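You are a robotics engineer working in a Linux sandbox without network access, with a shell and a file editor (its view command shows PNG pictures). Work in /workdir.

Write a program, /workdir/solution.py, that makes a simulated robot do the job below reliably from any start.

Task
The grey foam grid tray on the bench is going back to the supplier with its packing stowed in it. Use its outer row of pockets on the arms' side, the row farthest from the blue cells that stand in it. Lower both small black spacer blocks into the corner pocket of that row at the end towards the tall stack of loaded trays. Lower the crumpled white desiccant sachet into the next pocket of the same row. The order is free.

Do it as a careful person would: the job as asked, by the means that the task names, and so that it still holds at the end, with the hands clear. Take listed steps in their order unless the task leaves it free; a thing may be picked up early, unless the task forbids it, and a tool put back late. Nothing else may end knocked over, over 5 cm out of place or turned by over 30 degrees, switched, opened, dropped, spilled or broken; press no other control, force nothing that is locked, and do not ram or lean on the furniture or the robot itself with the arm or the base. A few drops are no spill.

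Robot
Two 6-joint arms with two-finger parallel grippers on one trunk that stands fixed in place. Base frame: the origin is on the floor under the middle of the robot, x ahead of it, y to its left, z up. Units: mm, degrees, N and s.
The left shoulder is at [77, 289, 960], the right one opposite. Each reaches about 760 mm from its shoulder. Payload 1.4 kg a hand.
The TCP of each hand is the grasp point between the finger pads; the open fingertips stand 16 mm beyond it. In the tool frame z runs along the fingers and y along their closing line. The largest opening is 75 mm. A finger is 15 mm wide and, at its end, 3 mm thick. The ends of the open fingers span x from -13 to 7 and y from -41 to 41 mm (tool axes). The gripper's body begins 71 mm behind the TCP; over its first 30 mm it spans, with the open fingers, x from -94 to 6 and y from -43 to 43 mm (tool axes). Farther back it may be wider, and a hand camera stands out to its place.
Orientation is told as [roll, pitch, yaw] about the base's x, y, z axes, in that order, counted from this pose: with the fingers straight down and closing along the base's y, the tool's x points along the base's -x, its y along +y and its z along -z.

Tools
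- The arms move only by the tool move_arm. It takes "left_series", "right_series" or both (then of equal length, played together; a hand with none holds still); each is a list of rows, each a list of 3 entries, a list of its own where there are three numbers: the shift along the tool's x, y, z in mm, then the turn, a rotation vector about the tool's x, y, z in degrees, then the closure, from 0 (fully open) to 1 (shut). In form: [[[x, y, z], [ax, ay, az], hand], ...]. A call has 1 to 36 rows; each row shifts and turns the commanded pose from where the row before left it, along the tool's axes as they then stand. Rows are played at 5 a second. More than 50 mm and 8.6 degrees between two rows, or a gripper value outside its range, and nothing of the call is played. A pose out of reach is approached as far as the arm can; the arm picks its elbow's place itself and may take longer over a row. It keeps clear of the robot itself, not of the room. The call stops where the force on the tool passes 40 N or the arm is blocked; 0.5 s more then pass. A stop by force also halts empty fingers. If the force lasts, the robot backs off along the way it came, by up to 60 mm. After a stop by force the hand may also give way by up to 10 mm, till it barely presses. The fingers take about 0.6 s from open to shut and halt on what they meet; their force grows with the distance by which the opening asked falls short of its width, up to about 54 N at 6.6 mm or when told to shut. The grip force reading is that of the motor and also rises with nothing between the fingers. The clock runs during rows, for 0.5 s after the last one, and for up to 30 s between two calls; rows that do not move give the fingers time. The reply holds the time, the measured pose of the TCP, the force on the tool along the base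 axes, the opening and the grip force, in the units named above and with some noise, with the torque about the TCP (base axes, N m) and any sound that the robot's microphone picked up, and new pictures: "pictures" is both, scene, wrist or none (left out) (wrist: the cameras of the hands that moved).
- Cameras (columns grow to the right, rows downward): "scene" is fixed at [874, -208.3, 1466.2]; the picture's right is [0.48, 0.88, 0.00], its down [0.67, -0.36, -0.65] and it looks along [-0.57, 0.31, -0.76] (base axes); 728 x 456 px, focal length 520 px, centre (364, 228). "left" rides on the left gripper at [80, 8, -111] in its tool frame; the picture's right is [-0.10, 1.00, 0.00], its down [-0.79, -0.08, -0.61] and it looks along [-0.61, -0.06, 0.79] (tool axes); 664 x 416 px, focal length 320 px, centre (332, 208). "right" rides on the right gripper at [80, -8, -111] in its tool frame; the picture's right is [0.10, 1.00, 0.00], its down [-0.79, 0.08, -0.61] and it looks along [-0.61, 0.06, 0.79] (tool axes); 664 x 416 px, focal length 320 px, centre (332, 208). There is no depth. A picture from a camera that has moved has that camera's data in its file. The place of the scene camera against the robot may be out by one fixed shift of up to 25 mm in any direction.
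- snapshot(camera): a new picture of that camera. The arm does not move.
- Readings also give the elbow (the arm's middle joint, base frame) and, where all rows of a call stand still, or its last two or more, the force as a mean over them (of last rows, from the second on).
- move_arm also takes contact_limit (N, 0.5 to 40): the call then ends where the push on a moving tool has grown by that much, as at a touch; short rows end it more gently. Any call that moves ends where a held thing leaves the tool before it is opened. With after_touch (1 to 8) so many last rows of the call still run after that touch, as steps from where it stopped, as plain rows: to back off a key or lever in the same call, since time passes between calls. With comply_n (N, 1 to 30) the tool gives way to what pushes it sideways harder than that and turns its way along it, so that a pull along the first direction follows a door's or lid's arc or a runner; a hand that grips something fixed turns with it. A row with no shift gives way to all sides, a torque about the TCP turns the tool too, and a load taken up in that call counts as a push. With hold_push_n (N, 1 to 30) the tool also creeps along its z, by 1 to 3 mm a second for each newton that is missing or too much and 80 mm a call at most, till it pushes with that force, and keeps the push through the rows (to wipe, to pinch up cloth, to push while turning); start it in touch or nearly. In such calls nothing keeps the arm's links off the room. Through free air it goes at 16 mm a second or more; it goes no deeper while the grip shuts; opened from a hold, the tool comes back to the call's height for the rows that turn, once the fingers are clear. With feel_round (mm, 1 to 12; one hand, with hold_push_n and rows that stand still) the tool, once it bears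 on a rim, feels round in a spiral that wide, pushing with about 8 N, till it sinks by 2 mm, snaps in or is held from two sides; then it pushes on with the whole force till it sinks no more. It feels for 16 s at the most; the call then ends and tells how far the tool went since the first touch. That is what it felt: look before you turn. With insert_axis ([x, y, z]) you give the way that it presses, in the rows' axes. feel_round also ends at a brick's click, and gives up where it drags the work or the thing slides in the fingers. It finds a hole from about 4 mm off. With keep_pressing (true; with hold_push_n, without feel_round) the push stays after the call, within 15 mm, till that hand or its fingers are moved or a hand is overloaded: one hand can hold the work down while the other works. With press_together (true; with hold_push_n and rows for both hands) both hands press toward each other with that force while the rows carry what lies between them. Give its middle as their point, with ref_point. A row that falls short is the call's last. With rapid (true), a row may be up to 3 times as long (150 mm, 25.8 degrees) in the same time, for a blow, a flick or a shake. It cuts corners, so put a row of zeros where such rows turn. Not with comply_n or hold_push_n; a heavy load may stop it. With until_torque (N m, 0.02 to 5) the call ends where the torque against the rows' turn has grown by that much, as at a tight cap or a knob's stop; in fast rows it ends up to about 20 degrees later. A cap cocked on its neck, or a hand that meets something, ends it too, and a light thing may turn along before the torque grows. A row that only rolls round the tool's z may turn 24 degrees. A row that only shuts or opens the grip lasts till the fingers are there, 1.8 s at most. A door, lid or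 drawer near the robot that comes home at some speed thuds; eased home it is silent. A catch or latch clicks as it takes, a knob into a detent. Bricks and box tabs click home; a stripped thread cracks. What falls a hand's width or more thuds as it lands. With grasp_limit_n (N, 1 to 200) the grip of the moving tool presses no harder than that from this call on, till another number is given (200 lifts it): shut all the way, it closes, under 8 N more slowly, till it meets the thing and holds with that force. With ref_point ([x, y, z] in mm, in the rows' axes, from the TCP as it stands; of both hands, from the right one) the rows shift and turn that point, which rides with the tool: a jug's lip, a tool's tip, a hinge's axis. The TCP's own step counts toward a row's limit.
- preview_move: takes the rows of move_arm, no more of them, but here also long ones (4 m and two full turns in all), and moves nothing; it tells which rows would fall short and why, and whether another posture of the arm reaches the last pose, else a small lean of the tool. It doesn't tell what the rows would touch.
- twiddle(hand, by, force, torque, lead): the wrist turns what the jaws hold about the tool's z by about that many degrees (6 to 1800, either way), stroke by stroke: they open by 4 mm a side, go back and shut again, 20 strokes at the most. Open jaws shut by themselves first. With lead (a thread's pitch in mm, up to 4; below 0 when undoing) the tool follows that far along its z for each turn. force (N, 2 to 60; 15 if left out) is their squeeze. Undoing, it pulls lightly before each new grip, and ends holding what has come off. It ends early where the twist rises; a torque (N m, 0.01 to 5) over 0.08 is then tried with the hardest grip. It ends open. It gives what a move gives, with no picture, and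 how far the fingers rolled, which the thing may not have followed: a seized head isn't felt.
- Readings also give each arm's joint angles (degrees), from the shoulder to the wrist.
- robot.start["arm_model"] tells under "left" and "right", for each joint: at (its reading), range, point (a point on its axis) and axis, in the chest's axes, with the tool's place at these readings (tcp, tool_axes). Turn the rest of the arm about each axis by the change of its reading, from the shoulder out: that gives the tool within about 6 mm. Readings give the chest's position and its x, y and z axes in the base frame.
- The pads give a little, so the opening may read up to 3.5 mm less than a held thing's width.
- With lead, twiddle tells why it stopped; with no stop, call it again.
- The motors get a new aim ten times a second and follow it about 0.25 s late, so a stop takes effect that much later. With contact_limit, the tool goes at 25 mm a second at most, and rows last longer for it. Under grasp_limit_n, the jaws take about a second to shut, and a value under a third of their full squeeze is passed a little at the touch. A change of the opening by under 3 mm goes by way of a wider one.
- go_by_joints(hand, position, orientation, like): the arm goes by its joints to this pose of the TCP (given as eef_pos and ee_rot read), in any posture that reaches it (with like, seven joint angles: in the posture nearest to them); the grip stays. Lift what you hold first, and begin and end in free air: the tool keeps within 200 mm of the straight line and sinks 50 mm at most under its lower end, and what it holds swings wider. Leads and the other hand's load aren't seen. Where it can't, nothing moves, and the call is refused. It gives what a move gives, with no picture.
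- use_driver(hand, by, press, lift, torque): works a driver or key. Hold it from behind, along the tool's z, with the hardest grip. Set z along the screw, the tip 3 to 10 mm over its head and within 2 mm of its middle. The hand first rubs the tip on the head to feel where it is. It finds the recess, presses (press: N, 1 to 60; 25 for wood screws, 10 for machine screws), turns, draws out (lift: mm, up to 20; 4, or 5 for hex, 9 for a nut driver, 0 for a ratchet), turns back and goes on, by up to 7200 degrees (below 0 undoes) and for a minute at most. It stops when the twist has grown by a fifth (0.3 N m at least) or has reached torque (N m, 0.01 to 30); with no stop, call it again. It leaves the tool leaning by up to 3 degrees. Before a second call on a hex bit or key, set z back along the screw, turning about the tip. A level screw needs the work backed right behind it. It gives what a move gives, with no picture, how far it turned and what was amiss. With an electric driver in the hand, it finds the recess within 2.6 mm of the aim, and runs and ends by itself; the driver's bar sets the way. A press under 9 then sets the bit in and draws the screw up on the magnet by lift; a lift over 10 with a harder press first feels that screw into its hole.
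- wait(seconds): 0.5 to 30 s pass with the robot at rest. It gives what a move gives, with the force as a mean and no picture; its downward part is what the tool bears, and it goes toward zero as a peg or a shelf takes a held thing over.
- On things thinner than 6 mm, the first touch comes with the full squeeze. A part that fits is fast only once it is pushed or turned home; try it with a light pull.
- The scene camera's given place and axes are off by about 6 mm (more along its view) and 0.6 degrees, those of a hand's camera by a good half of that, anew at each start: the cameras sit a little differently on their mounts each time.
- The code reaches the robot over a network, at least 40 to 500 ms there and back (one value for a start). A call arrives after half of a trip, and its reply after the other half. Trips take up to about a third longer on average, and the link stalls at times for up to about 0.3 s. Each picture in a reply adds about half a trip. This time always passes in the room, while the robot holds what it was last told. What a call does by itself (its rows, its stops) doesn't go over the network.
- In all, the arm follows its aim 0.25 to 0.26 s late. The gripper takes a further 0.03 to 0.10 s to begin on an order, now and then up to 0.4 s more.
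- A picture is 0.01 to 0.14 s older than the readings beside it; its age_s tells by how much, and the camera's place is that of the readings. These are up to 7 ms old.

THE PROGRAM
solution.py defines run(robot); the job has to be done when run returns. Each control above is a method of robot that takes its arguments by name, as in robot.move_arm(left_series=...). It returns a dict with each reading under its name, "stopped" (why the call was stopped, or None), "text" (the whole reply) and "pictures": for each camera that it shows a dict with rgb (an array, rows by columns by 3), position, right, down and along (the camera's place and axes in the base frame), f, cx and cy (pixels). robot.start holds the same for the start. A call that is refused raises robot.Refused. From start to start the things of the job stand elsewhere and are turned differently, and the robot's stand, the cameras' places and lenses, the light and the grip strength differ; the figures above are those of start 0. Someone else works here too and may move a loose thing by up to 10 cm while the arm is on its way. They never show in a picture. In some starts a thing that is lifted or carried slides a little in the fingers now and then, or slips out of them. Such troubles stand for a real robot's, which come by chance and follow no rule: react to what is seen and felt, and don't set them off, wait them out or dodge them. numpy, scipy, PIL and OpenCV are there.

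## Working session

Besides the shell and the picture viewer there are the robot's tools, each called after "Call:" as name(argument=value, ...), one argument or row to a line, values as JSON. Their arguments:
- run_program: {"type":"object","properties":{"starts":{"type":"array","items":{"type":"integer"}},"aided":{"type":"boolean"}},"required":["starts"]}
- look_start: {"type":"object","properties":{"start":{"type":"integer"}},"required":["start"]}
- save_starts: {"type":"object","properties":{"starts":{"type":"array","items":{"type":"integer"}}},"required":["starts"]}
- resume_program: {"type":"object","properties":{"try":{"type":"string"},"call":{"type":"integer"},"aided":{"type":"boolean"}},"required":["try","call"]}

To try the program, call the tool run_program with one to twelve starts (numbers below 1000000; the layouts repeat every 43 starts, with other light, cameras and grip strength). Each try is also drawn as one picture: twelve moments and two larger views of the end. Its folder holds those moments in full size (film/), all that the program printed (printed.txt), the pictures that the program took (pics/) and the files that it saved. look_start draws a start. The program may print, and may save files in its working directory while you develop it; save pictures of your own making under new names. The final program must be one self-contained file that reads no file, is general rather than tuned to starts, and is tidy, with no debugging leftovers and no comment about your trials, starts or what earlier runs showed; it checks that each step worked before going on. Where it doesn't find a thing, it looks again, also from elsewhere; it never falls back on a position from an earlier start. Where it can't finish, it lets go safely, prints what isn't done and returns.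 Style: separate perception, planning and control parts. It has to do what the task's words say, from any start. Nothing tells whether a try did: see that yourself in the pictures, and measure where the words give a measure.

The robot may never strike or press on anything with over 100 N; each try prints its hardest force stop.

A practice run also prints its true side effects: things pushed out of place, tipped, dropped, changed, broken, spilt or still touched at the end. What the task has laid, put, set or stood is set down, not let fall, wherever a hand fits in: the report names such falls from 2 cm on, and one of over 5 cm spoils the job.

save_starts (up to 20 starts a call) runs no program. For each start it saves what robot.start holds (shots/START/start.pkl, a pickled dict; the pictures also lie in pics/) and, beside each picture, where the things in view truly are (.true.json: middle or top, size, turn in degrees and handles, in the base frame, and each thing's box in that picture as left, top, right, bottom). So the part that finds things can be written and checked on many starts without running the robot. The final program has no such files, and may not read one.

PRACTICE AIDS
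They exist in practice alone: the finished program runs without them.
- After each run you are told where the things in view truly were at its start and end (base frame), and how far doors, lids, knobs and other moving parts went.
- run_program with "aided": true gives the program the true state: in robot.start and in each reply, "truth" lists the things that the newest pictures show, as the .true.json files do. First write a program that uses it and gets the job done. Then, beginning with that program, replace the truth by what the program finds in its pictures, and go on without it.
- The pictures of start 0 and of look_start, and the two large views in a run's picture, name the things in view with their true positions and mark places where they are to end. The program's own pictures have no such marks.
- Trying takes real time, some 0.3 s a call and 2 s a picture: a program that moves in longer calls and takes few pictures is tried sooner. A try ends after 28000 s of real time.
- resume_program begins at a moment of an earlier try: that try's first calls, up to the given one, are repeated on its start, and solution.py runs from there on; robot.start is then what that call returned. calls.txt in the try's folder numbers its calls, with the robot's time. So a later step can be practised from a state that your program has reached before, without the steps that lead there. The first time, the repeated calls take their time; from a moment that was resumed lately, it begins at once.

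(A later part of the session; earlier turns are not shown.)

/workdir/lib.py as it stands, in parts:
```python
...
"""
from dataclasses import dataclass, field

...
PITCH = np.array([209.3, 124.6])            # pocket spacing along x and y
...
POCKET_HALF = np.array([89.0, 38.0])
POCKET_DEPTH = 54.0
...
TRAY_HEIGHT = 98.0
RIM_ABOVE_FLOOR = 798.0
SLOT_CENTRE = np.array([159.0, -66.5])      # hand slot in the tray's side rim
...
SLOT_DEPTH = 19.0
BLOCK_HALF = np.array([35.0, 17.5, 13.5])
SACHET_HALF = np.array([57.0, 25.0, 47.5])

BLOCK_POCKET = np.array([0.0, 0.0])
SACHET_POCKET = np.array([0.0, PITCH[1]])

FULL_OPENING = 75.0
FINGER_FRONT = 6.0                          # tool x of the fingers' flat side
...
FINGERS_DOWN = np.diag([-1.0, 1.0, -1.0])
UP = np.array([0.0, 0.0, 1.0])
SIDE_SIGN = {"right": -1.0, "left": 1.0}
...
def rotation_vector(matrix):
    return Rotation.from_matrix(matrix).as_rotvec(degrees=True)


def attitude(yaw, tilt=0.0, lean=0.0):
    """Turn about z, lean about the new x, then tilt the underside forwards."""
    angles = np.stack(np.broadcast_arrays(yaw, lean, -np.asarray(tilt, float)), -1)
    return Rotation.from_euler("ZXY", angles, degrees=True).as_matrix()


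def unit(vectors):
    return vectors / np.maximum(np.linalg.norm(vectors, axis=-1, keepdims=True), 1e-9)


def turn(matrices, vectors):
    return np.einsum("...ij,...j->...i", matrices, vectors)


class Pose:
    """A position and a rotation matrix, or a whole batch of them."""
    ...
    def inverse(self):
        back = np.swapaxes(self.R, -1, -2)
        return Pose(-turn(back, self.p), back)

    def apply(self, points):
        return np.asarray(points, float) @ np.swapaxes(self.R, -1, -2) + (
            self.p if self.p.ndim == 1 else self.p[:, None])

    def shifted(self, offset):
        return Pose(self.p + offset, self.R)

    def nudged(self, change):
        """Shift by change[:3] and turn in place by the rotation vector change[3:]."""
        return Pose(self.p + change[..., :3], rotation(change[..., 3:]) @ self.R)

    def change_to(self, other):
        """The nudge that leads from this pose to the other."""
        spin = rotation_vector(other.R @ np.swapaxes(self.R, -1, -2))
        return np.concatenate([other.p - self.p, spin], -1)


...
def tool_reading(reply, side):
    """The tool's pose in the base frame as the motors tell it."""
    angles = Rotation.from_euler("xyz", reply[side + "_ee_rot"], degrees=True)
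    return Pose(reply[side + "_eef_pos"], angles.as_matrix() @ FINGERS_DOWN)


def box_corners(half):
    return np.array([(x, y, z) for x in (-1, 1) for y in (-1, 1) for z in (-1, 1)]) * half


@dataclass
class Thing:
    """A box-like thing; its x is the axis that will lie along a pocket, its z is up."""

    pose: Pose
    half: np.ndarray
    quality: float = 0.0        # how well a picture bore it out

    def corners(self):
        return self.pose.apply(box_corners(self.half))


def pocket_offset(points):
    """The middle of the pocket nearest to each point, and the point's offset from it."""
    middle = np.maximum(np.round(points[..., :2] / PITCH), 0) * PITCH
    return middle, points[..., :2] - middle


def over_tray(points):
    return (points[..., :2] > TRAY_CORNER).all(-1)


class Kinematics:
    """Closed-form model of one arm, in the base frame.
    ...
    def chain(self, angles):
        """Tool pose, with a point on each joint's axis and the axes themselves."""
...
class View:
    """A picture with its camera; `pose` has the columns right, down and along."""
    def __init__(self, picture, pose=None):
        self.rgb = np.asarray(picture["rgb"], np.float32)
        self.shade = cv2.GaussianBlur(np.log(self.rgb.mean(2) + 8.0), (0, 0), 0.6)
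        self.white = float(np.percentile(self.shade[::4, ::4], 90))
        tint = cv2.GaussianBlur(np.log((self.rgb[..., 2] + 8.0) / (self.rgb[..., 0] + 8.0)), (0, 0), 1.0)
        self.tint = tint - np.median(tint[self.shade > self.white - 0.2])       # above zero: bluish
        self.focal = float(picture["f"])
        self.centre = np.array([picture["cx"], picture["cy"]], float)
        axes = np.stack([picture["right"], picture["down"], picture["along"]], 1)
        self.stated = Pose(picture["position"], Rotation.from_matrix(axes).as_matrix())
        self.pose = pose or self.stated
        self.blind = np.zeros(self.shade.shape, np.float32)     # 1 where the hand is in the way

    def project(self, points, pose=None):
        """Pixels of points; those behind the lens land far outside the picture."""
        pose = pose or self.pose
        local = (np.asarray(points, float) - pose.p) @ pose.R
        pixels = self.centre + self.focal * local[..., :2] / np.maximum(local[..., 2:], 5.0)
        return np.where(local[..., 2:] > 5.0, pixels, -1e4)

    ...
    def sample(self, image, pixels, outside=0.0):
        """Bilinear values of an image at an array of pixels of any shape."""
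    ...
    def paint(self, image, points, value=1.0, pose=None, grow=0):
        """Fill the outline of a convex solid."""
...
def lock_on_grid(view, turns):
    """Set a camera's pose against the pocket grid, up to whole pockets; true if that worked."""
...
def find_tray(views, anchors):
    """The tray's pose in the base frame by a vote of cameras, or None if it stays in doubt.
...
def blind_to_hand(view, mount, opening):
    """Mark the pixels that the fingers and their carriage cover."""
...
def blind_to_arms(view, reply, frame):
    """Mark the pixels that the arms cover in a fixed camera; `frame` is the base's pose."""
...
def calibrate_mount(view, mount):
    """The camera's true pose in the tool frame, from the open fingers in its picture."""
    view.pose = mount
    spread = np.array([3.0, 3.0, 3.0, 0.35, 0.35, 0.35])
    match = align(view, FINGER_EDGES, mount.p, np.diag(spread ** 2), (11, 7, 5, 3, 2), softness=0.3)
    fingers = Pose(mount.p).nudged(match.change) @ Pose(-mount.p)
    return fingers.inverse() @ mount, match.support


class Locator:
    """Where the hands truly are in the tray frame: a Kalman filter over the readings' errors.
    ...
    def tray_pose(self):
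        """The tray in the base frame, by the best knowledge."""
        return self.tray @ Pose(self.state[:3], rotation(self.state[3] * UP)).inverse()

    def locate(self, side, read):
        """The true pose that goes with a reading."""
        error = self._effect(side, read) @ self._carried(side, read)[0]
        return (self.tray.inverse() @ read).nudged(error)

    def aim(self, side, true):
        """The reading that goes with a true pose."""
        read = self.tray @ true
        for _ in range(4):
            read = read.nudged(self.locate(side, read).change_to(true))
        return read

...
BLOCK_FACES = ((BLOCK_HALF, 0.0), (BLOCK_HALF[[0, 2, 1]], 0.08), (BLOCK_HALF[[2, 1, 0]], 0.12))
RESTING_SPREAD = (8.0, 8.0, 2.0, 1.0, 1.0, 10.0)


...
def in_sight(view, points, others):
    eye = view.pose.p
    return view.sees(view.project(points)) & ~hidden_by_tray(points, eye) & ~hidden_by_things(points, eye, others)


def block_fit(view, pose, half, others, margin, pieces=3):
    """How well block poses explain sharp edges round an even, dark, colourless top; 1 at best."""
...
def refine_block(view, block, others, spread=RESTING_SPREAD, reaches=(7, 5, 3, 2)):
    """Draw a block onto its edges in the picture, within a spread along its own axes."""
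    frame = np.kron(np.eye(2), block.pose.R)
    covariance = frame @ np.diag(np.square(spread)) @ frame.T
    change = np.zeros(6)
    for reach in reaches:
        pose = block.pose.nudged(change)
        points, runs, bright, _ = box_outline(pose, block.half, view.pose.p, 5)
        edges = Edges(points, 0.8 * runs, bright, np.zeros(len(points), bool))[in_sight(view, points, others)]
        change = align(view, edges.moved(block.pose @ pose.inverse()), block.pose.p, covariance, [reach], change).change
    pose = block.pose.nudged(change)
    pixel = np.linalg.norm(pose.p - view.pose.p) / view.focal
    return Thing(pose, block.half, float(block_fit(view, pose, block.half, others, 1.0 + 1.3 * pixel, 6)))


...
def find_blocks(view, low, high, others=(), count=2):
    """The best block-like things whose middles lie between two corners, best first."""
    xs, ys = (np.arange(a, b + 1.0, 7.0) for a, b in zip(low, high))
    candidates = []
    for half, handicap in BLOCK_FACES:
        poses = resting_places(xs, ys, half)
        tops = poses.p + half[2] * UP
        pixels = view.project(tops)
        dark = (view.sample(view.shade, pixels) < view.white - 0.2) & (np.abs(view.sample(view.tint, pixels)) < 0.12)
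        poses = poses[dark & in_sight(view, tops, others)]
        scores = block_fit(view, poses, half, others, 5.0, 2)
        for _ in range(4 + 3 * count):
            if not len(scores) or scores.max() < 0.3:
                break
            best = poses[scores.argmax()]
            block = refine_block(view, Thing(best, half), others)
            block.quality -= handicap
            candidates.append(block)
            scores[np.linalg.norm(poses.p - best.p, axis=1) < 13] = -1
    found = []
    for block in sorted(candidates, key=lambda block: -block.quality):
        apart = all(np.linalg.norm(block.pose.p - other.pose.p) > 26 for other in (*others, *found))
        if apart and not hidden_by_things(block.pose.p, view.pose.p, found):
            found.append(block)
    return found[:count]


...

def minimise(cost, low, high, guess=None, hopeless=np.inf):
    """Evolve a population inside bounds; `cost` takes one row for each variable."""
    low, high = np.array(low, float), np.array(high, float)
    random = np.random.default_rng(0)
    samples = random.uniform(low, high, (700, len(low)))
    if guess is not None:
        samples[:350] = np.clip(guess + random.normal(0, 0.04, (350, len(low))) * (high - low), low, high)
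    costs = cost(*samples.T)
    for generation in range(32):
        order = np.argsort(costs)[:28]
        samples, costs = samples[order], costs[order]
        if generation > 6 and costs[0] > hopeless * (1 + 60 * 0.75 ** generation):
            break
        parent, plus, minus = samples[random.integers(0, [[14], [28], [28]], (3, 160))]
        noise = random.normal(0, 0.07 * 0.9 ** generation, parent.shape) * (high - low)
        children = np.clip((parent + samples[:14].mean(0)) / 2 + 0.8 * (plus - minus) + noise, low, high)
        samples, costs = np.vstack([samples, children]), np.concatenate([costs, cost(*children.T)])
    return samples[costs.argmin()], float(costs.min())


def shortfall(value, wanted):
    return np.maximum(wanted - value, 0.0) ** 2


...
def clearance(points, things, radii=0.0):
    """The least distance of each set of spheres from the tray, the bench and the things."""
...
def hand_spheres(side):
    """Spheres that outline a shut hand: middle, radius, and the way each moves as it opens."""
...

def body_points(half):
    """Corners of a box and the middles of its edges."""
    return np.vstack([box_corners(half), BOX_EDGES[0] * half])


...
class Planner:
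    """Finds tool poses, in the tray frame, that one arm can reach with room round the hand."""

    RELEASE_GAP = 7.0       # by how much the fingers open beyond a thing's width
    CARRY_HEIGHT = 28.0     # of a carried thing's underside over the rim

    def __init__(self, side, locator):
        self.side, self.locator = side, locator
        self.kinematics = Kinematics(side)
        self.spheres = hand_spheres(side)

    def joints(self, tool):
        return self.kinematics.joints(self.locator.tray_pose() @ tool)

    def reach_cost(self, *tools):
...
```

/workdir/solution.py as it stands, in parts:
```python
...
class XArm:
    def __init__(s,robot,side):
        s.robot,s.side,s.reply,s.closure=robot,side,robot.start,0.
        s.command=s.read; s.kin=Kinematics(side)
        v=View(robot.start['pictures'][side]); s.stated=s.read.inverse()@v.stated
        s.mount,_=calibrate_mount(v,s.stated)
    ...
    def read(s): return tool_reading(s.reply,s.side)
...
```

View /workdir/v/a.png

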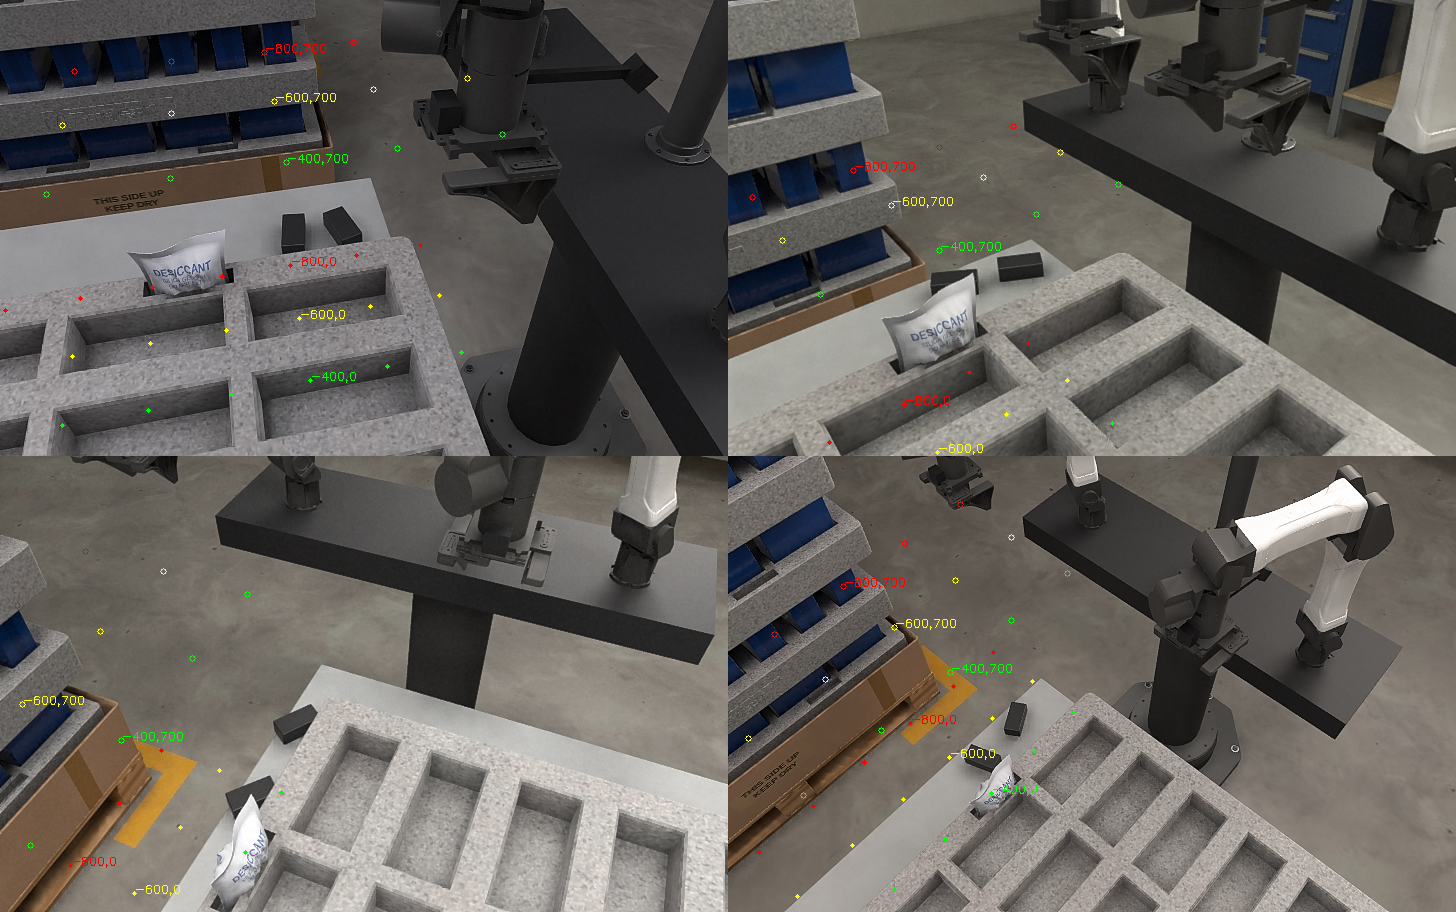

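```bash
cd /workdir; python - <<'E'
s=open('parts/a_geometry.py').read()
old=s[s.index('@dataclass\nclass Thing:'):s.index('def pocket_offset')]
new='''@dataclass(eq=False)
class Kind:
    """One kind of thing to stow, and how it is held."""

    name: str
    count: int
    pocket: np.ndarray          # middle of the pocket that it belongs in
    taper: np.ndarray           # its corners, as parts of those of its box
    force: float
    widths: tuple               # openings of a sound grip, as parts of its width
    grip_low: tuple             # bounds of a grip: along it, over its middle, tilt
    grip_high: tuple
    play: float                 # room wanted round it where it is set down


BLOCK = Kind("spacer block", 2, np.zeros(2), np.ones(3), 32.0, (0.84, 1.12), (-34, -2, -20), (25, 20, 65), 6.0)
SACHET = Kind("desiccant sachet", 1, PITCH * (0, 1), np.array([0.92, 0.3, 1.0]), 18.0, (0.3, 1.1),
              (-40, 0, 0), (25, 28, 88), 12.0)


@dataclass(eq=False)
class Thing:
    """A box-like thing; its x is the axis that will lie along a pocket, its z is up."""

    kind: Kind
    pose: Pose
    half: np.ndarray
    quality: float = 0.0        # how well a picture bore it out

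    def at(self, pose, quality=0.0):
        return Thing(self.kind, pose, self.half, quality)

    def corners(self):
        return self.pose.apply(box_corners(self.half))

    def stowed(self):
        return bool((np.abs(self.pose.p[:2] - self.kind.pocket) < POCKET_HALF).all() and self.pose.p[2] < 10)


'''
s=s.replace(old,new).replace('''BLOCK_POCKET = np.array([0.0, 0.0])
SACHET_POCKET = np.array([0.0, PITCH[1]])

''','').replace('from dataclasses import dataclass, field','from dataclasses import dataclass')
open('parts/a_geometry.py','w').write(s)

s=open('parts/d_things.py').read()
s=s.replace("return Thing(pose, block.half, float(block_fit(view, pose, block.half, others, 1.0 + 1.3 * pixel, 6)))","return block.at(pose, float(block_fit(view, pose, block.half, others, 1.0 + 1.3 * pixel, 6)))")
s=s.replace("Thing(best, half)","Thing(BLOCK, best, half)")
s+='''

def sachet_fit(view, pose, others):
    """How well sachet poses explain a bluish, printed patch in grey surroundings; about 1 at best."""
    size = SACHET_HALF + [3.0, -1.0, 4.0]
    sight = unit(turn(np.swapaxes(pose.R, -1, -2), view.pose.p - pose.p) / size)
    first = unit(np.cross(sight, [0.6, 0.7, 0.4]))
    angles = np.linspace(0, 2 * np.pi, 20, endpoint=False)[:, None]
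    ring = (np.cos(angles) * first[..., None, :] + np.sin(angles) * np.cross(sight, first)[..., None, :]) * size
    inside = pose.apply(np.concatenate([ring * part for part in (0.25, 0.55, 0.85)], -2))
    outside = pose.apply(ring + 11.0 * unit(ring))
    means = []
    for points in (outside, inside):
        pixels = view.project(points)
        shown = in_sight(view, points, others) & (view.sample(view.cells, pixels) < 0.01)
        tint = view.sample(view.tint, pixels) * shown
        means.append(np.clip(tint, -0.01, 0.08).sum(-1) / np.maximum(shown.sum(-1), 0.45 * shown.shape[-1]))
    printed = np.clip((tint.max(-1) - 0.05) / 0.06, 0, 1)
    return printed * (means[1] - means[0]) / 0.06


def sachet_places(low, high):
    """Poses in which the sachet can stand in its slot or a pocket, or lie on the tray or the bench."""
    height, thickness = SACHET_HALF[2], SACHET_HALF[1]
    places = [(*SLOT_CENTRE, height - SLOT_DEPTH, 0, 0, 0)]
    for x in np.arange(low[0], high[0], 8.0):
        for y in PITCH[1] * np.arange(3):
            if abs(pocket_offset(np.array([x, y]))[1][0]) < POCKET_HALF[0] - 45 and x > -POCKET_HALF[0]:
                places += [(x, y + shift, height - POCKET_DEPTH, 0, 0, lean)
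                           for shift in (-12, -6, 0, 6, 12) for lean in (-20, 0, 20)]
        for y in np.arange(low[1], high[1], 8.0):
            level = 0.0 if over_tray(np.array([x, y])) else -TRAY_HEIGHT
            places += [(x, y, level + thickness, yaw, 0, 90) for yaw in (0, 90)]
    places = np.array(places)
    return Pose(places[:, :3], attitude(*places[:, 3:].T))


def find_sachet(view, low, high, others):
    """The most sachet-like thing whose middle lies between two corners, in a list."""
    poses = sachet_places(low, high)
    within = ((poses.p[:, :2] >= low) & (poses.p[:, :2] <= high)).all(1)
    poses = poses[within & (view.sample(view.tint, view.project(poses.p + 12 * UP)) > 0.015)]
    if not len(poses.p):
        return []
    lying = np.abs(poses.R[:, 2, 1]) > 0.7
    scores = sachet_fit(view, poses, others) - 0.1 * lying
    return [Thing(SACHET, poses[scores.argmax()], SACHET_HALF, float(scores.max()))]
'''
open('parts/d_things.py','w').write(s)

s=open('parts/b_vision.py').read()
s=s.replace('''        self.focal = float(picture["f"])''','''        self.cells = cv2.dilate(cv2.erode(np.float32(self.tint > 0.35), np.ones((9, 9))), np.ones((15, 15)))
        self.focal = float(picture["f"])''')
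open('parts/b_vision.py','w').write(s)

s=open('parts/f_planning.py').read()
s=s[:s.index('def body_points')]+'''def body_points(thing):
    """Points all over a thing's outline, in its own frame."""
    return np.array([point for point in np.ndindex(3, 3, 3)]) * thing.half * thing.kind.taper - (
        thing.half * thing.kind.taper)


def room_cost(room, wanted):
    """Cost of the tightest of several clearances (rows), each with the room wanted there."""
    wanted = np.reshape(wanted, (-1, 1))
    return (shortfall(room, wanted) + shortfall(room, 2 * wanted) / 30).max(0)


@dataclass
class Target:
    """The stretch of its pocket in which a thing's middle may end; better from `best_from` on."""

    low: float
    high: float
    best_from: float = -np.inf


@dataclass
class Pick:
    opening: float
    hover: Pose
    grasp: Pose
    lifted: Pose
    held: Pose          # the thing in the tool frame


@dataclass
class Place:
    above: Pose
    release: Pose
    rest: Pose          # of the thing


@dataclass
class Transfer:
    """One arm's way of taking a thing to its pocket."""

    side: str
    thing: Thing
    target: Target
    pick: Pick
    variables: np.ndarray
    cost: float


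class Planner:
    """Finds tool poses, in the tray frame, that one arm can reach with room round the hand."""

    CARRY_HEIGHT = 28.0     # of a carried thing's underside over the rim
    PICK_LOW, PICK_HIGH = (-35, -25, 3, -15, -10), (35, 25, 14, 20, 40)
    PLACE_LOW, PLACE_HIGH = (-6, -18, -20, -14, -10), (6, 18, 20, 14, 25)

    def __init__(self, side, locator):
        self.side, self.locator = side, locator
        self.kinematics = Kinematics(side)
        self.spheres = hand_spheres(side)

    def joints(self, tool):
        return self.kinematics.joints(self.locator.tray_pose() @ tool)

    def reach_cost(self, *tools):
        slack = np.min([self.joints(tool)[1] for tool in tools], 0)
        return 2.0 * shortfall(slack, 7.0) + shortfall(slack, 25.0) / 300

    def hand_room(self, tool, opening, things, shifts=np.zeros((1, 1, 3))):
        """Clearance of the hand at a batch of poses, one row for each shift of them."""
        middles, radii, spread = self.spheres
        points = tool.apply(middles + np.multiply.outer(opening, spread))
        return clearance(points + shifts[:, :, None], things, radii)

    def pick(self, thing, along, over, tilt, twist, lean, gap, slant, lift_slant):
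        """The poses of a grasp; the thing turns into line with the fingers as they shut."""
        aligned = thing.pose @ Pose(np.zeros(3), attitude(twist, 0.0, lean))
        in_thing = Pose(np.stack([along, 0 * along, over], -1), attitude(0.0, tilt) @ FINGERS_DOWN)
        grasp = aligned @ in_thing
        back, up = (turn(aligned.R, attitude(0.0, angle)[..., 2]) for angle in (tilt - slant, lift_slant))
        retreat = np.clip((45.0 - grasp.p[..., 2]) / np.maximum(back[..., 2], 0.1), 95.0, 200.0)
        underside = aligned.p[..., 2] - np.abs(aligned.R[..., 2, :]) @ (thing.half * thing.kind.taper)
        rise = (self.CARRY_HEIGHT - underside) / np.maximum(up[..., 2], 0.1)
        width = 2 * thing.half[1] / np.cos(np.radians(twist)) + 20 * np.abs(np.tan(np.radians(twist)))
        return Pick(np.minimum(width + 2 * gap, FULL_OPENING), grasp.shifted(back * retreat[..., None]), grasp,
                    grasp.shifted(up * rise[..., None]), in_thing.inverse())

    def pick_cost(self, thing, others, pick, along, over, tilt, twist, lean, slant, lift_slant):
        approach = np.multiply.outer([0.0, 0.2, 0.5, 1.0], pick.hover.p - pick.grasp.p)
        lift = np.multiply.outer([0.15, 0.4, 0.7], pick.lifted.p - pick.grasp.p)
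        body = (pick.grasp @ pick.held).apply(body_points(thing))
        cost = self.reach_cost(pick.hover, pick.grasp, pick.lifted)
        cost += room_cost(self.hand_room(pick.grasp, pick.opening, [thing, *others], approach), [5, 6, 8, 18])
        cost += room_cost(self.hand_room(pick.grasp, 2 * thing.half[1], others, lift[1:2]), 8)
        cost += room_cost(clearance(body + lift[:, :, None], others), [1, 4, 6])
        tip = np.stack([along + 15 * np.sin(np.radians(tilt)), over - 15 * np.cos(np.radians(tilt))])
        if thing.kind is BLOCK:         # enough of the pads on its sides
            depth = thing.half[2] - tip[1] - thing.half[1] * np.abs(np.sin(np.radians(lean)))
            cost += shortfall(depth, 12.0) + shortfall(depth, 16.0) / 15
            cost += shortfall(thing.half[0] - np.abs(tip[0]), 13.0) + (along / 15) ** 2
        else:                           # the pads near its thickest part
            cost += (np.hypot(*(tip + [along, over]) / 2) / 14) ** 4
        return cost + (twist ** 2 + lean ** 2) / 70 + (slant ** 2 + lift_slant ** 2) / 600

    def place(self, thing, held, x, y, yaw, pitch, lean, slant):
        """The poses of setting a held thing on the floor of its pocket."""
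        axes = attitude(yaw, pitch, lean)
        height = np.abs(axes[..., 2, :]) @ (thing.half * thing.kind.taper) - POCKET_DEPTH
        rest = Pose(np.stack([x, y, height], -1) + [*thing.kind.pocket, 0.0], axes)
        release = rest @ held.inverse()
        up = attitude(0.0, slant)[..., 2]
        return Place(release.shifted(up * (self.CARRY_HEIGHT + POCKET_DEPTH) / up[..., 2:]), release, rest)

    def place_cost(self, thing, held, target, others, x, y, yaw, pitch, lean, slant):
        place = self.place(thing, held, x, y, yaw, pitch, lean, slant)
        descent = np.multiply.outer([0.0, 0.3, 0.65, 1.0], place.above.p - place.release.p)
        body = place.rest.apply(body_points(thing))
        body[..., 2] = np.maximum(body[..., 2], 2 * thing.kind.play - POCKET_DEPTH)
        hand = self.hand_room(place.release, 2 * thing.half[1] + RELEASE_GAP, others, descent[[0, 1, 3]])
        cost = self.reach_cost(place.above, place.release) + room_cost(hand, [4, 5, 15])
        cost += room_cost(clearance(body + descent[:3, :, None], others), thing.kind.play)
        return cost + shortfall(x, target.best_from) / 12 + (yaw ** 2 + pitch ** 2 + lean ** 2) / 70 + slant ** 2 / 300

    def transfer(self, thing, target, others, guess=None, hopeless=np.inf):
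        """The best grasp, chosen together with the way of setting down that it allows."""
        def cost(along, over, tilt, twist, lean, gap, slant, lift_slant, *placing):
            pick = self.pick(thing, along, over, tilt, twist, lean, gap, slant, lift_slant)
            return (self.pick_cost(thing, others, pick, along, over, tilt, twist, lean, slant, lift_slant)
                    + self.place_cost(thing, pick.held, target, others, *placing))

        best, total = minimise(cost, (*thing.kind.grip_low, *self.PICK_LOW, target.low, *self.PLACE_LOW),
                               (*thing.kind.grip_high, *self.PICK_HIGH, target.high, *self.PLACE_HIGH),
                               guess, hopeless)
        return Transfer(self.side, thing, target, self.pick(thing, *best[:8]), best, total)

    def setting_down(self, transfer, held, others):
        """The best way of setting down for the hold as it turned out."""
        thing, target = transfer.thing, transfer.target
        best, _ = minimise(lambda *placing: self.place_cost(thing, held, target, others, *placing),
                           (target.low, *self.PLACE_LOW), (target.high, *self.PLACE_HIGH), transfer.variables[8:])
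        return self.place(thing, held, *best)

    def viewpoint(self, point, distance, things, mount):
        """Cost and tool pose for looking down at a point, just past the fingertips."""
        ranges, yaw, tilt = (grid.ravel() for grid in np.meshgrid(
            distance * np.linspace(0.7, 1.3, 7), np.arange(-60.0, 61.0, 10.0), np.arange(-5.0, 46.0, 5.0)))
        axes = attitude(yaw, tilt) @ FINGERS_DOWN
        in_tool = mount.apply(ranges[:, None] * unit(np.array([0.0, -0.25, 1.0])))
        tools = Pose(point - turn(axes, in_tool), axes)
        costs = self.reach_cost(tools) + room_cost(self.hand_room(tools, FULL_OPENING, things), 40) / 4
        costs += shortfall(tools.p[:, 2], 60.0) / 10 + (8 * (ranges / distance - 1)) ** 2
        costs += (yaw / 15) ** 2 + ((tilt - 5) / 10) ** 2
        return float(costs.min()), tools[costs.argmin()]

    def arch(self, start, goal, opening, things, load=None):
        """By how many degrees the shoulder should rise in mid-way for a clear path between poses."""
        first, last = self.joints(start)[0], self.joints(goal)[0]
        part = np.linspace(0, 1, 25)
        heights, costs = (0, 2, 4, 7, 10, 14, 20, 28), []
        for height in heights:
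            tools = self.locator.tray_pose().inverse() @ self.kinematics.chain(arched(first, last, height, part))[0]
            room = self.hand_room(tools, opening, things)[0]
            if load is not None:
                room = np.minimum(room, clearance((tools @ load.pose).apply(body_points(load)), things))
            wanted = np.minimum(32.0, np.minimum(room[0] + 60 * part, room[-1] + 60 * (1 - part)))
            costs.append(shortfall(room, wanted).max() + height)
        return heights[int(np.argmin(costs))]


def arched(first, last, height, part):
    """Joint angles part of the way between two postures, with the shoulder raised in between."""
    angles = first + (last - first) * part[:, None]
    angles[:, 1] -= height * np.sin(np.pi * part)
    return angles


def free_stretch(block):
    """The stretch of the corner pocket that a block in it leaves for the other's middle, or None."""
    extent = np.abs(block.pose.R[0]) @ block.half + BLOCK_HALF[0]
    end = POCKET_HALF[0] - BLOCK_HALF[0]
    x = block.pose.p[0]
    low, high = (-end, x - extent) if x > 0 else (x + extent, end)
    return Target(low, high) if high - low > 4 else None


def tasks(things):
    """The things that can be moved next, each with its target; the sachet comes first."""
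    sachets = [thing for thing in things if thing.kind is SACHET and not thing.stowed()]
    blocks = [thing for thing in things if thing.kind is BLOCK and not thing.stowed()]
    stowed = [thing for thing in things if thing.kind is BLOCK and thing.stowed()]
    far_end = Target(24.0, 48.0, best_from=38.0)
    if blocks and stowed:
        stretch = free_stretch(stowed[0])
        block_tasks = [(blocks[0], stretch) if stretch else (stowed[0], far_end)]
    else:
        block_tasks = [(block, far_end) for block in blocks]
    return [[(sachet, Target(-28.0, 28.0)) for sachet in sachets], block_tasks]


def next_transfer(planners, things, worst):
    """The easiest next transfer by either arm, or None if none costs less than `worst`."""
    for group in tasks(things):
        options = []
        for thing, target in group:
            others = [other for other in things if other is not thing]
            for half_turns in range(2):
                turned = thing.at(thing.pose @ Pose(R=attitude(180.0 * half_turns)))
                for planner in planners.values():
                    hopeless = min([worst] + [option.cost for option in options])
                    options.append(planner.transfer(turned, target, others, hopeless=hopeless))
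        best = min(options, key=lambda option: option.cost, default=None)
        if best is not None and best.cost < worst:
            return best
    return None
'''
s=s.replace('''def body_points(thing):
    """Points all over a thing's outline, in its own frame."""
    return np.array([point for point in np.ndindex(3, 3, 3)]) * thing.half * thing.kind.taper - (
        thing.half * thing.kind.taper)
''','''def body_points(thing):
    """Points all over a thing, in its own frame."""
    return (np.array(list(np.ndindex(3, 3, 3))) - 1) * thing.half * thing.kind.taper
''')
s=s.replace('''def minimise(cost''','''RELEASE_GAP = 7.0       # by how much the fingers open beyond a thing's width


def minimise(cost''',1)
open('parts/f_planning.py','w').write(s)
E
cat > parts/g_control.py <<'E'


# ======================================================================
# Control
# ======================================================================

class Setback(Exception):
    """A step did not work out; the job looks again and plans anew."""


class Arm:
    """One arm with its gripper and camera.  Goals are true tool poses in the tray frame."""

    GUARD = 9.0         # growth of force that ends a careful move

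    def __init__(self, robot, side):
        self.robot, self.side = robot, side
        self.kinematics = Kinematics(side)
        self.locator = None
        self.reply = robot.start
        self.command = self.reading
        self.closure = 0.0
        view = View(robot.start["pictures"][side])
        self.stated_mount = self.reading.inverse() @ view.stated
        self.mount = calibrate_mount(view, self.stated_mount)

    @property
    def reading(self):
        return tool_reading(self.reply, self.side)

    @property
    def pose(self):
        return self.locator.locate(self.side, self.reading)

    @property
    def opening(self):
        return float(self.reply[self.side + "_opening"])

    def angles(self, reading):
        return self.kinematics.joints(reading)[0]

    def play(self, poses, **options):
        """Send commanded poses as rows; a call that ends early is a setback."""
        for first in range(0, len(poses), 36):
            rows, last = [], self.command
            for pose in poses[first:first + 36]:
                step, last = last.inverse() @ pose, pose
                rows.append([step.p.tolist(), rotation_vector(step.R).tolist(), self.closure])
            try:
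                self.reply = self.robot.move_arm(**{self.side + "_series": rows}, **options)
            except self.robot.Refused as refusal:
                raise Setback(f"a move was refused: {refusal}") from refusal
            self.command = last
            trouble = self.reply["stopped"] or next((key for key in self.reply if "out of reach" in key), None)
            if trouble:
                self.command = self.reading
                raise Setback(trouble)

    def move_joints(self, angles, stride, arch=0.0, **options):
        """Go to commanded joint angles in rows of at most `stride`, starting and ending gently."""
        low = np.maximum(Kinematics.LOW + 0.5, [-180, -180, 13.0, -180, -180, -180])
        first, last = self.angles(self.command), np.clip(angles, low, Kinematics.HIGH - 0.5)
        fine = self.kinematics.chain(arched(first, last, arch, np.linspace(0, 1, 101)))[0]
        steps = fine[:-1].change_to(fine[1:])
        effort = np.maximum(np.linalg.norm(steps[:, :3], axis=1) / stride, np.linalg.norm(steps[:, 3:], axis=1) / 4.5)
        covered = np.concatenate([[0.0], np.cumsum(effort + 1e-9)])
        count = int(np.ceil(covered[-1])) + 1
        paces = np.cumsum([0.5] + [1.0] * (count - 2) + [0.5])
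        part = np.interp(paces * covered[-1] / paces[-1], covered, np.linspace(0, 1, 101))
        path = self.kinematics.chain(arched(first, last, arch, part))[0]
        self.play([path[k] for k in range(len(part))], **options)

    def travel(self, goal, arch, stride=35.0):
        """A long move through free air."""
        self.move_joints(self.angles(self.locator.aim(self.side, goal)), stride, arch)

    def step(self, goal, **options):
        """A short move, with the present lag of the joints allowed for."""
        if np.linalg.norm(self.command.p - self.reading.p) > 32:
            self.command = self.command.nudged(np.zeros(6))
            raise Setback("the hand is held up")
        lag = self.angles(self.command) - self.angles(self.reading)
        self.move_joints(self.angles(self.locator.aim(self.side, goal)) + lag, 10.0, **options)

    def slide(self, goal, corrections=2, stage=30.0, **options):
        """Go straight to a pose in short stages, then correct what is left; returns the miss."""
        start = self.pose
        change = start.change_to(goal)
        stages = int(np.ceil(np.linalg.norm(change[:3]) / stage))
        for k in range(stages):
            self.step(start.nudged(change * (k + 1) / stages), **options)
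        for _ in range(corrections):
            miss = self.pose.change_to(goal)
            if np.linalg.norm(miss[:3]) < 1.5 and np.linalg.norm(miss[3:]) < 1.5:
                break
            self.step(goal, **options)
        return float(np.linalg.norm(goal.p - self.pose.p))

    def open_to(self, opening):
        self.closure = float(np.clip(1.0 - opening / FULL_OPENING, 0.0, 1.0))
        self.play([self.command] * 3)

    def shut(self, force):
        self.closure = 1.0
        self.play([self.command] * 6, grasp_limit_n=force)

    def holds(self, thing):
        least, most = np.multiply(thing.kind.widths, 2 * thing.half[1])
        return self.closure == 1.0 and least < self.opening < most

    def picture(self):
        """A new view with the hand masked, and the reading that goes with it."""
        view = View(self.robot.snapshot(camera=self.side)["pictures"][self.side])
        blind_to_hand(view, self.mount, self.opening)
        return view, view.stated @ self.stated_mount.inverse()

    def look(self, covering=(), load=None):
        """A new view, placed against the tray; that also tells where the hand truly is."""
        view, reading = self.picture()
        view.pose = self.locator.locate(self.side, reading) @ self.mount
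        hand = view.blind.copy()
        for thing in covering:
            view.paint(view.blind, thing.corners(), grow=3)
        if load is not None:
            view.paint(view.blind, load.corners(), pose=self.mount, grow=10)
        self.locator.fix(self.side, reading, view, self.mount)
        view.blind = hand
        return view
E
cat > parts/h_job.py <<'E'


# ======================================================================
# The job
# ======================================================================

class Job:
    """Looks, plans and moves until everything is seen in its pocket."""

    ATTEMPTS = 12
    WORST_PLAN = 150.0
    SURE, LIKELY = 0.8, 0.6
    REGION = (np.array([-190.0, -380.0]), np.array([330.0, 270.0]))
    SURVEY = (((-10, -190, -98), 470), ((110, -70, 0), 400), ((0, 60, -27), 400), ((150, -190, -98), 380),
              ((-80, -170, -98), 300), ((170, 60, -27), 380), ((0, 200, -27), 380), ((-10, -290, -98), 380))

    def __init__(self, robot):
        self.robot = robot
        self.arms = {side: Arm(robot, side) for side in SIDE_SIGN}
        self.planners = {}
        self.things = []
        self.busy = None            # the arm that is not parked
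        self.way_out = None         # a free pose to which that arm can slide back

    # ---- arms

    @staticmethod
    def parking(side):
        return Pose([280.0, 350.0 * SIDE_SIGN[side], 1030.0], attitude(0.0, 10.0) @ FINGERS_DOWN)

    def travel(self, arm, goal, load=None):
        if self.busy not in (None, arm):
            self.park()
        self.busy = arm
        arch = self.planners[arm.side].arch(arm.pose, goal, arm.opening, self.things, load)
        arm.travel(goal, arch, 35.0 if load is None else 20.0)

    def park(self):
        arm = self.busy
        if arm is not None:
            self.travel(arm, arm.locator.locate(arm.side, self.parking(arm.side)))
            self.busy = None

    def withdraw(self):
        """Take an empty hand back into free air."""
        goal, self.way_out = self.way_out, None
        if goal is not None:
            self.busy.slide(goal, corrections=1, stage=40.0)

    # ---- looking

    def find_the_tray(self):
        """Find the tray with all cameras, from more places while it stays in doubt."""
        scene_turns = [(0, 0, z) for z in (-4, -2, 0, 2, 4)]
        spins = (-4.5, -1.5, 1.5, 4.5)
        hand_turns = [(x, y, z) for x in spins for y in (-3, 0, 3) for z in spins]
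        sightings = []

        def sight(arm, view, reading):
            if lock_on_grid(view, hand_turns):
                sightings.append((arm, view, reading))

        for side, arm in self.arms.items():
            view = View(self.robot.start["pictures"][side])
            blind_to_hand(view, arm.mount, FULL_OPENING)
            sight(arm, view, arm.reading)
        for side, arm in self.arms.items():
            arm.move_joints(arm.angles(self.parking(side)), 35.0)
        scene = View(self.robot.snapshot(camera="scene")["pictures"]["scene"])
        blind_to_arms(scene, arm.reply, Pose())
        along = scene.stated.R[:, 2]
        focus = scene.stated.p + along * (RIM_ABOVE_FLOOR - scene.stated.p[2]) / along[2]
        fixed = [(scene, focus)] * lock_on_grid(scene, scene_turns)
        arm = self.busy = self.arms["right"]
        for x, y in ((300, -60), (300, 60), (380, -120), (260, 0)):
            arm.move_joints(arm.angles(Pose([x, y, 1010.0], attitude(0.0, 10.0) @ FINGERS_DOWN)), 35.0)
            sight(arm, *arm.picture())
            voters = [(view, reading.p) for _, view, reading in sightings] + fixed
            tray = find_tray([view for view, _ in voters], [anchor for _, anchor in voters])
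            if tray is not None:
                break
        else:
            raise Setback("the tray's corner was not found")
        locator = Locator(tray, {side: tool_reading(self.robot.start, side) for side in SIDE_SIGN})
        for arm, view, reading in sightings:
            locator.fix(arm.side, reading, view, arm.mount, view.pose)
        for side, arm in self.arms.items():
            arm.locator, self.planners[side] = locator, Planner(side, locator)

    def others(self, thing):
        return [other for other in self.things if other is not thing]

    def missing(self, kind):
        return kind.count - sum(thing.kind is kind for thing in self.things)

    def look_at(self, point, distance):
        """A view of a point by the hand that has the easier way to it."""
        options = [(*self.planners[side].viewpoint(point, distance, self.things, arm.mount), arm)
                   for side, arm in self.arms.items()]
        _, goal, arm = min(options, key=lambda option: option[0] + 4.0 * (option[2] is not self.busy))
        arm.closure = 0.0
        self.travel(arm, goal)
        return arm.look(self.things)

    def confirm(self, thing, view):
        """Update a thing from a close view of it; forget it if it is not there."""
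        found = refind(view, thing, self.others(thing))
        if found.quality < self.LIKELY:
            self.things.remove(thing)
            return False
        thing.pose, thing.half, thing.quality = found.pose, found.half, found.quality
        return True

    def inspect(self, thing):
        return self.confirm(thing, self.look_at(thing.pose.p, 300.0 if thing.kind is SACHET else 250.0))

    def search(self, view):
        """Take up the missing things that a view shows; doubtful ones get a close look first."""
        for kind in (SACHET, BLOCK):
            if self.missing(kind):
                for thing in find_things(view, kind, *self.REGION, self.things, self.missing(kind)):
                    if thing.quality > self.LIKELY:
                        self.things.append(thing)
        for thing in list(self.things):
            if 0 < thing.quality < self.SURE and not thing.looked_at:
                thing.looked_at = True
                self.inspect(thing)

    def survey(self):
        """Look from one place after another until all things are known."""
        for point, distance in self.SURVEY:
            if not (self.missing(SACHET) or self.missing(BLOCK)):
                return
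            self.search(self.look_at(np.array(point, float), distance))

    # ---- handling

    def fetch(self, transfer):
        """Grasp and lift a thing, checking on the way that it is where the plan has it."""
        arm, planner, pick = self.arms[transfer.side], self.planners[transfer.side], transfer.pick
        thing = min(self.things, key=lambda known: np.linalg.norm(known.pose.p - transfer.thing.pose.p))
        thing.pose, others = transfer.thing.pose, self.others(thing)
        arm.closure = 0.0
        self.travel(arm, pick.hover)
        if not self.confirm(thing, arm.look(self.things)):
            raise Setback(f"the {thing.kind.name} is not where it was")
        if np.linalg.norm(thing.pose.p - transfer.thing.pose.p) > 20:
            raise Setback(f"the {thing.kind.name} has moved")
        transfer = planner.transfer(thing.at(thing.pose), transfer.target, others, transfer.variables)
        pick = transfer.pick
        arm.closure = 1.0 - pick.opening / FULL_OPENING
        arm.slide(pick.hover, corrections=1)
        self.way_out = pick.hover
        back = unit(pick.hover.p - pick.grasp.p)
        arm.slide(pick.grasp.shifted(45.0 * back), corrections=1, contact_limit=arm.GUARD)
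        seen = refind(arm.look(self.things), thing, others, close=True)
        if seen.quality < self.LIKELY - 0.1 or np.linalg.norm(seen.pose.p - thing.pose.p) > 14:
            self.things.remove(thing)
            raise Setback(f"the {thing.kind.name} is not between the fingers")
        shift = seen.pose.p - thing.pose.p
        grasp = pick.grasp.shifted(shift)
        arm.slide(grasp.shifted(30.0 * back), corrections=1, contact_limit=arm.GUARD)
        if arm.slide(grasp, stage=18.0, contact_limit=arm.GUARD) > 6:
            raise Setback(f"the fingers did not get round the {thing.kind.name}")
        arm.shut(thing.kind.force)
        if not arm.holds(thing):
            opening = arm.opening
            arm.open_to(pick.opening)
            raise Setback(f"the grip on the {thing.kind.name} was not sound ({opening:.0f} mm)")
        self.things.remove(thing)
        self.way_out = pick.lifted
        arm.slide(pick.lifted.shifted(shift), corrections=1)
        self.way_out = None
        return transfer

    def deliver(self, transfer):
        """Carry the held thing over its pocket, set it down there and let go."""
        arm, planner, thing = self.arms[transfer.side], self.planners[transfer.side], transfer.thing
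        load = thing.at(transfer.pick.held)
        place = planner.setting_down(transfer, load.pose, self.things)
        self.travel(arm, place.above.shifted(6.0 * UP), load)
        for _ in range(3):
            if not arm.holds(thing):
                raise Setback(f"the {thing.kind.name} is no longer held")
            view = arm.look(self.things, load)
            load = refind_in_hand(view, load, arm.mount)
            place = planner.setting_down(transfer, load.pose, self.things)
            arm.slide(place.above, corrections=1)
            self.way_out = place.above
            try:
                arm.slide(place.release.shifted(0.2 * (place.above.p - place.release.p)), 1, 24.0, contact_limit=arm.GUARD)
                arm.slide(place.release, corrections=1, contact_limit=arm.GUARD)
            except Setback as setback:
                print("Setting down was interrupted:", setback)
            if arm.holds(thing) and arm.pose.p[2] - place.release.p[2] < 12:
                break
            self.withdraw()
        else:
            raise Setback(f"the {thing.kind.name} does not go into its pocket")
        rest = arm.pose @ load.pose
        arm.open_to(2 * thing.half[1] + RELEASE_GAP)
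        yaw = np.degrees(np.arctan2(rest.R[1, 0], rest.R[0, 0]))
        placed = thing.at(Pose([*rest.p[:2], thing.half[2] - POCKET_DEPTH], attitude(yaw)))
        self.things.append(placed)
        self.withdraw()
        self.inspect(placed)

    def work(self):
        self.find_the_tray()
        for _ in range(self.ATTEMPTS):
            try:
                self.survey()
                transfer = next_transfer(self.planners, self.things, self.WORST_PLAN)
                if transfer is None:
                    break
                self.deliver(self.fetch(transfer))
            except Setback as setback:
                print("Setback:", setback)
                self.withdraw()
        self.park()

    def report(self):
        undone = [f"{kind.count - done} of {kind.count} {kind.name}" for kind in (SACHET, BLOCK)
                  for done in [sum(thing.kind is kind and thing.stowed() for thing in self.things)] if done < kind.count]
        print("Not stowed: " + ", ".join(undone) if undone else "All stowed.")


def run(robot):
    job = Job(robot)
    try:
        job.work()
    except Setback as setback:
        print("Giving up:", setback)
    job.report()
E
cat >> parts/d_things.py <<'E'


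def find_things(view, kind, low, high, others, count):
    if kind is SACHET:
        return find_sachet(view, low, high, others)
    return find_blocks(view, low, high, others, count)


def refind(view, thing, others, close=False):
    """A known thing as a new view shows it; a `close` view may also shift it in height."""
    if thing.kind is BLOCK:
        best = refine_block(view, thing, others, CLOSE_SPREAD if close else RESTING_SPREAD, (11, 7, 5, 3, 2))
        if best.quality > 0.8 or close:
            return best
    else:
        best = thing.at(thing.pose, float(sachet_fit(view, thing.pose, others)) + 0.1)
    found = find_things(view, thing.kind, thing.pose.p[:2] - 30, thing.pose.p[:2] + 30, others, 1)
    return max([best, *found], key=lambda candidate: candidate.quality)


def refind_in_hand(view, load, mount):
    """A held thing in the tool frame, as the hand's camera shows it."""
    if load.kind is not BLOCK:
        return load
    tool = view.pose @ mount.inverse()
    seen = refine_block(view, load.at(tool @ load.pose), (), HELD_SPREAD, (15, 11, 7, 5, 3, 2))
    return load.at(tool.inverse() @ seen.pose, seen.quality) if seen.quality > 0.5 else load
E
python - <<'E'
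s=open('/workdir/parts/d_things.py').read()
s=s.replace('''RESTING_SPREAD = (8.0, 8.0, 2.0, 1.0, 1.0, 10.0)
''','''RESTING_SPREAD = (8.0, 8.0, 2.0, 1.0, 1.0, 10.0)        # how far a block may be from where it is thought
CLOSE_SPREAD = (6.0, 6.0, 4.0, 1.0, 1.0, 4.0)
HELD_SPREAD = (6.0, 1.0, 5.0, 2.0, 8.0, 2.0)
''')
open('/workdir/parts/d_things.py','w').write(s)
s=open('/workdir/parts/a_geometry.py').read()
s=s.replace('''    quality: float = 0.0        # how well a picture bore it out
''','''    quality: float = 0.0        # how well a picture bore it out
    looked_at: bool = False     # from close by
''')
open('/workdir/parts/a_geometry.py','w').write(s)
s=open('/workdir/parts/b_vision.py').read()
s=s.replace("return fingers.inverse() @ mount, match.support","return fingers.inverse() @ mount")
open('/workdir/parts/b_vision.py','w').write(s)
s=open('/workdir/parts/g_control.py').read()
s=s.replace("            self.command = self.command.nudged(np.zeros(6))\n","")
open('/workdir/parts/g_control.py','w').write(s)
E
cat > dev.py <<'E'


# ---------------- development hooks ----------------
import pickle as _pickle, time as _time, traceback as _tb
np.set_printoptions(suppress=True, linewidth=200, precision=1)
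LOG = dict(moves=[], looks=[], fits=[])
def _wrap(cls, name, after):
    old = getattr(cls, name) if isinstance(cls, type) else globals()[name]
    def new(*a, **k):
        t = _time.process_time(); r = old(*a, **k); after(r, a, k, _time.process_time() - t); return r
    setattr(cls, name, new) if isinstance(cls, type) else globals().__setitem__(name, new)
def _yaw(p): return np.degrees(np.arctan2(p.R[1, 0], p.R[0, 0]))
def _th(t): return '%s %s yaw %.0f half %s q %.2f' % (t.kind.name[:6], t.pose.p, _yaw(t.pose), t.half[1:], t.quality)
_play = Arm.play
def play(s, poses, **o):
    before = (s.angles(s.command), s.angles(s.reading))
    try: _play(s, poses, **o)
    except Setback as e:
        print('      STOP', e, 'F', s.reply[s.side + '_ft_force'], 'op', s.opening, 'at', s.pose.p if s.locator else ''); raise
    finally:
        LOG['moves'].append(dict(side=s.side, before=before, path=[s.angles(p) for p in poses], read=s.angles(s.reading), F=s.reply[s.side + '_ft_force'], op=s.opening, t=s.reply['time'], o=o))
        snd = [(k, v) for k, v in s.reply.items() if 'sound' in k or 'heard' in k]
        if snd: print('      SOUND', snd)
Arm.play = play
_wrap(Arm, 'slide', lambda r, a, k, t: print('   slide', a[0].side[0], 'to', a[1].p, 'miss', a[1].change_to(a[0].pose), 'lag', a[0].reading.p - a[0].command.p, 'F', np.array(a[0].reply[a[0].side + '_ft_force']), 'op', a[0].opening, 't', a[0].reply['time']))
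_wrap(Arm, 'travel', lambda r, a, k, t: print('   travel', a[0].side[0], 'to', a[1].p, 'arch', a[2], 'miss', a[1].change_to(a[0].pose), 'op', a[0].opening, 't', a[0].reply['time']))
_wrap(Arm, 'shut', lambda r, a, k, t: print('   shut', a[0].opening, a[0].reply[a[0].side + '_gripper_force']))
_wrap(Arm, 'open_to', lambda r, a, k, t: print('   open', a[1], a[0].opening))
_fix = Locator.fix
def fix(s, side, read, view, mount, guess=None):
    b = s.locate(side, read); ok = _fix(s, side, read, view, mount, guess)
    print('   fix', side[0], ok, b.change_to(s.locate(side, read))); return ok
Locator.fix = fix
_view = View.__init__
def vinit(s, picture, pose=None):
    _view(s, picture, pose); s.picture = picture
View.__init__ = vinit
def _looked(v, a, k, t):
    v.index = len(LOG['looks'])
    LOG['looks'].append(dict(side=a[0].side, pic=v.picture, pose=(v.pose.p, v.pose.R), mount=(a[0].mount.p, a[0].mount.R), opening=a[0].opening, t=a[0].reply['time'], fits=[]))
    print('   look', v.index)
_wrap(Arm, 'look', _looked)
def _note(v, ts, tag):
    if hasattr(v, 'index'): LOG['looks'][v.index]['fits'] += [(tag, t.kind.name, t.pose.p, t.pose.R, t.half, t.quality) for t in ts]
def _refound(r, a, k, t): print('   refind', _th(r), 'moved', r.pose.p - a[1].pose.p); _note(a[0], [r], 'refind')
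_wrap(None, 'refind', _refound)
def _inhand(r, a, k, t):
    print('   in hand', a[1].pose.change_to(r.pose), 'q %.2f' % r.quality); _note(a[0], [r.at(a[0].pose @ a[2].inverse() @ r.pose, r.quality)], 'hand')
_wrap(None, 'refind_in_hand', _inhand)
def _found(r, a, k, t):
    if a[3][0] - a[2][0] > 100: print('   found', [_th(x) for x in r], '%.1fs' % t); _note(a[0], r, 'found')
_wrap(None, 'find_things', _found)
_wrap(None, 'next_transfer', lambda r, a, k, t: print('PLAN', r and (r.side, _th(r.thing), round(r.cost, 1)), r.variables.round() if r else '', '%.1fs' % t))
_wrap(None, 'find_tray', lambda r, a, k, t: print('TRAY', len(a[0]), r and r.p))
_wrap(Planner, 'setting_down', lambda r, a, k, t: print('   place', r.rest.p, rotation_vector(r.rest.R)))
_run = run
def run(robot):
    try: _run(robot)
    except Exception: _tb.print_exc(file=__import__('sys').stdout)
    print('cpu %.0f' % _time.process_time())
    _pickle.dump(LOG, open('log.pkl', 'wb'))
E
cat > build.sh <<'E'
#!/bin/sh
cd /workdir; cat parts/[a-z]_*.py > lib.py
if [ "$1" = dev ]; then cat lib.py dev.py > solution.py; fi
if [ "$1" = final ]; then cp lib.py solution.py; fi
E
./build.sh dev; python -c "import solution"
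```

```text
(no output)
```

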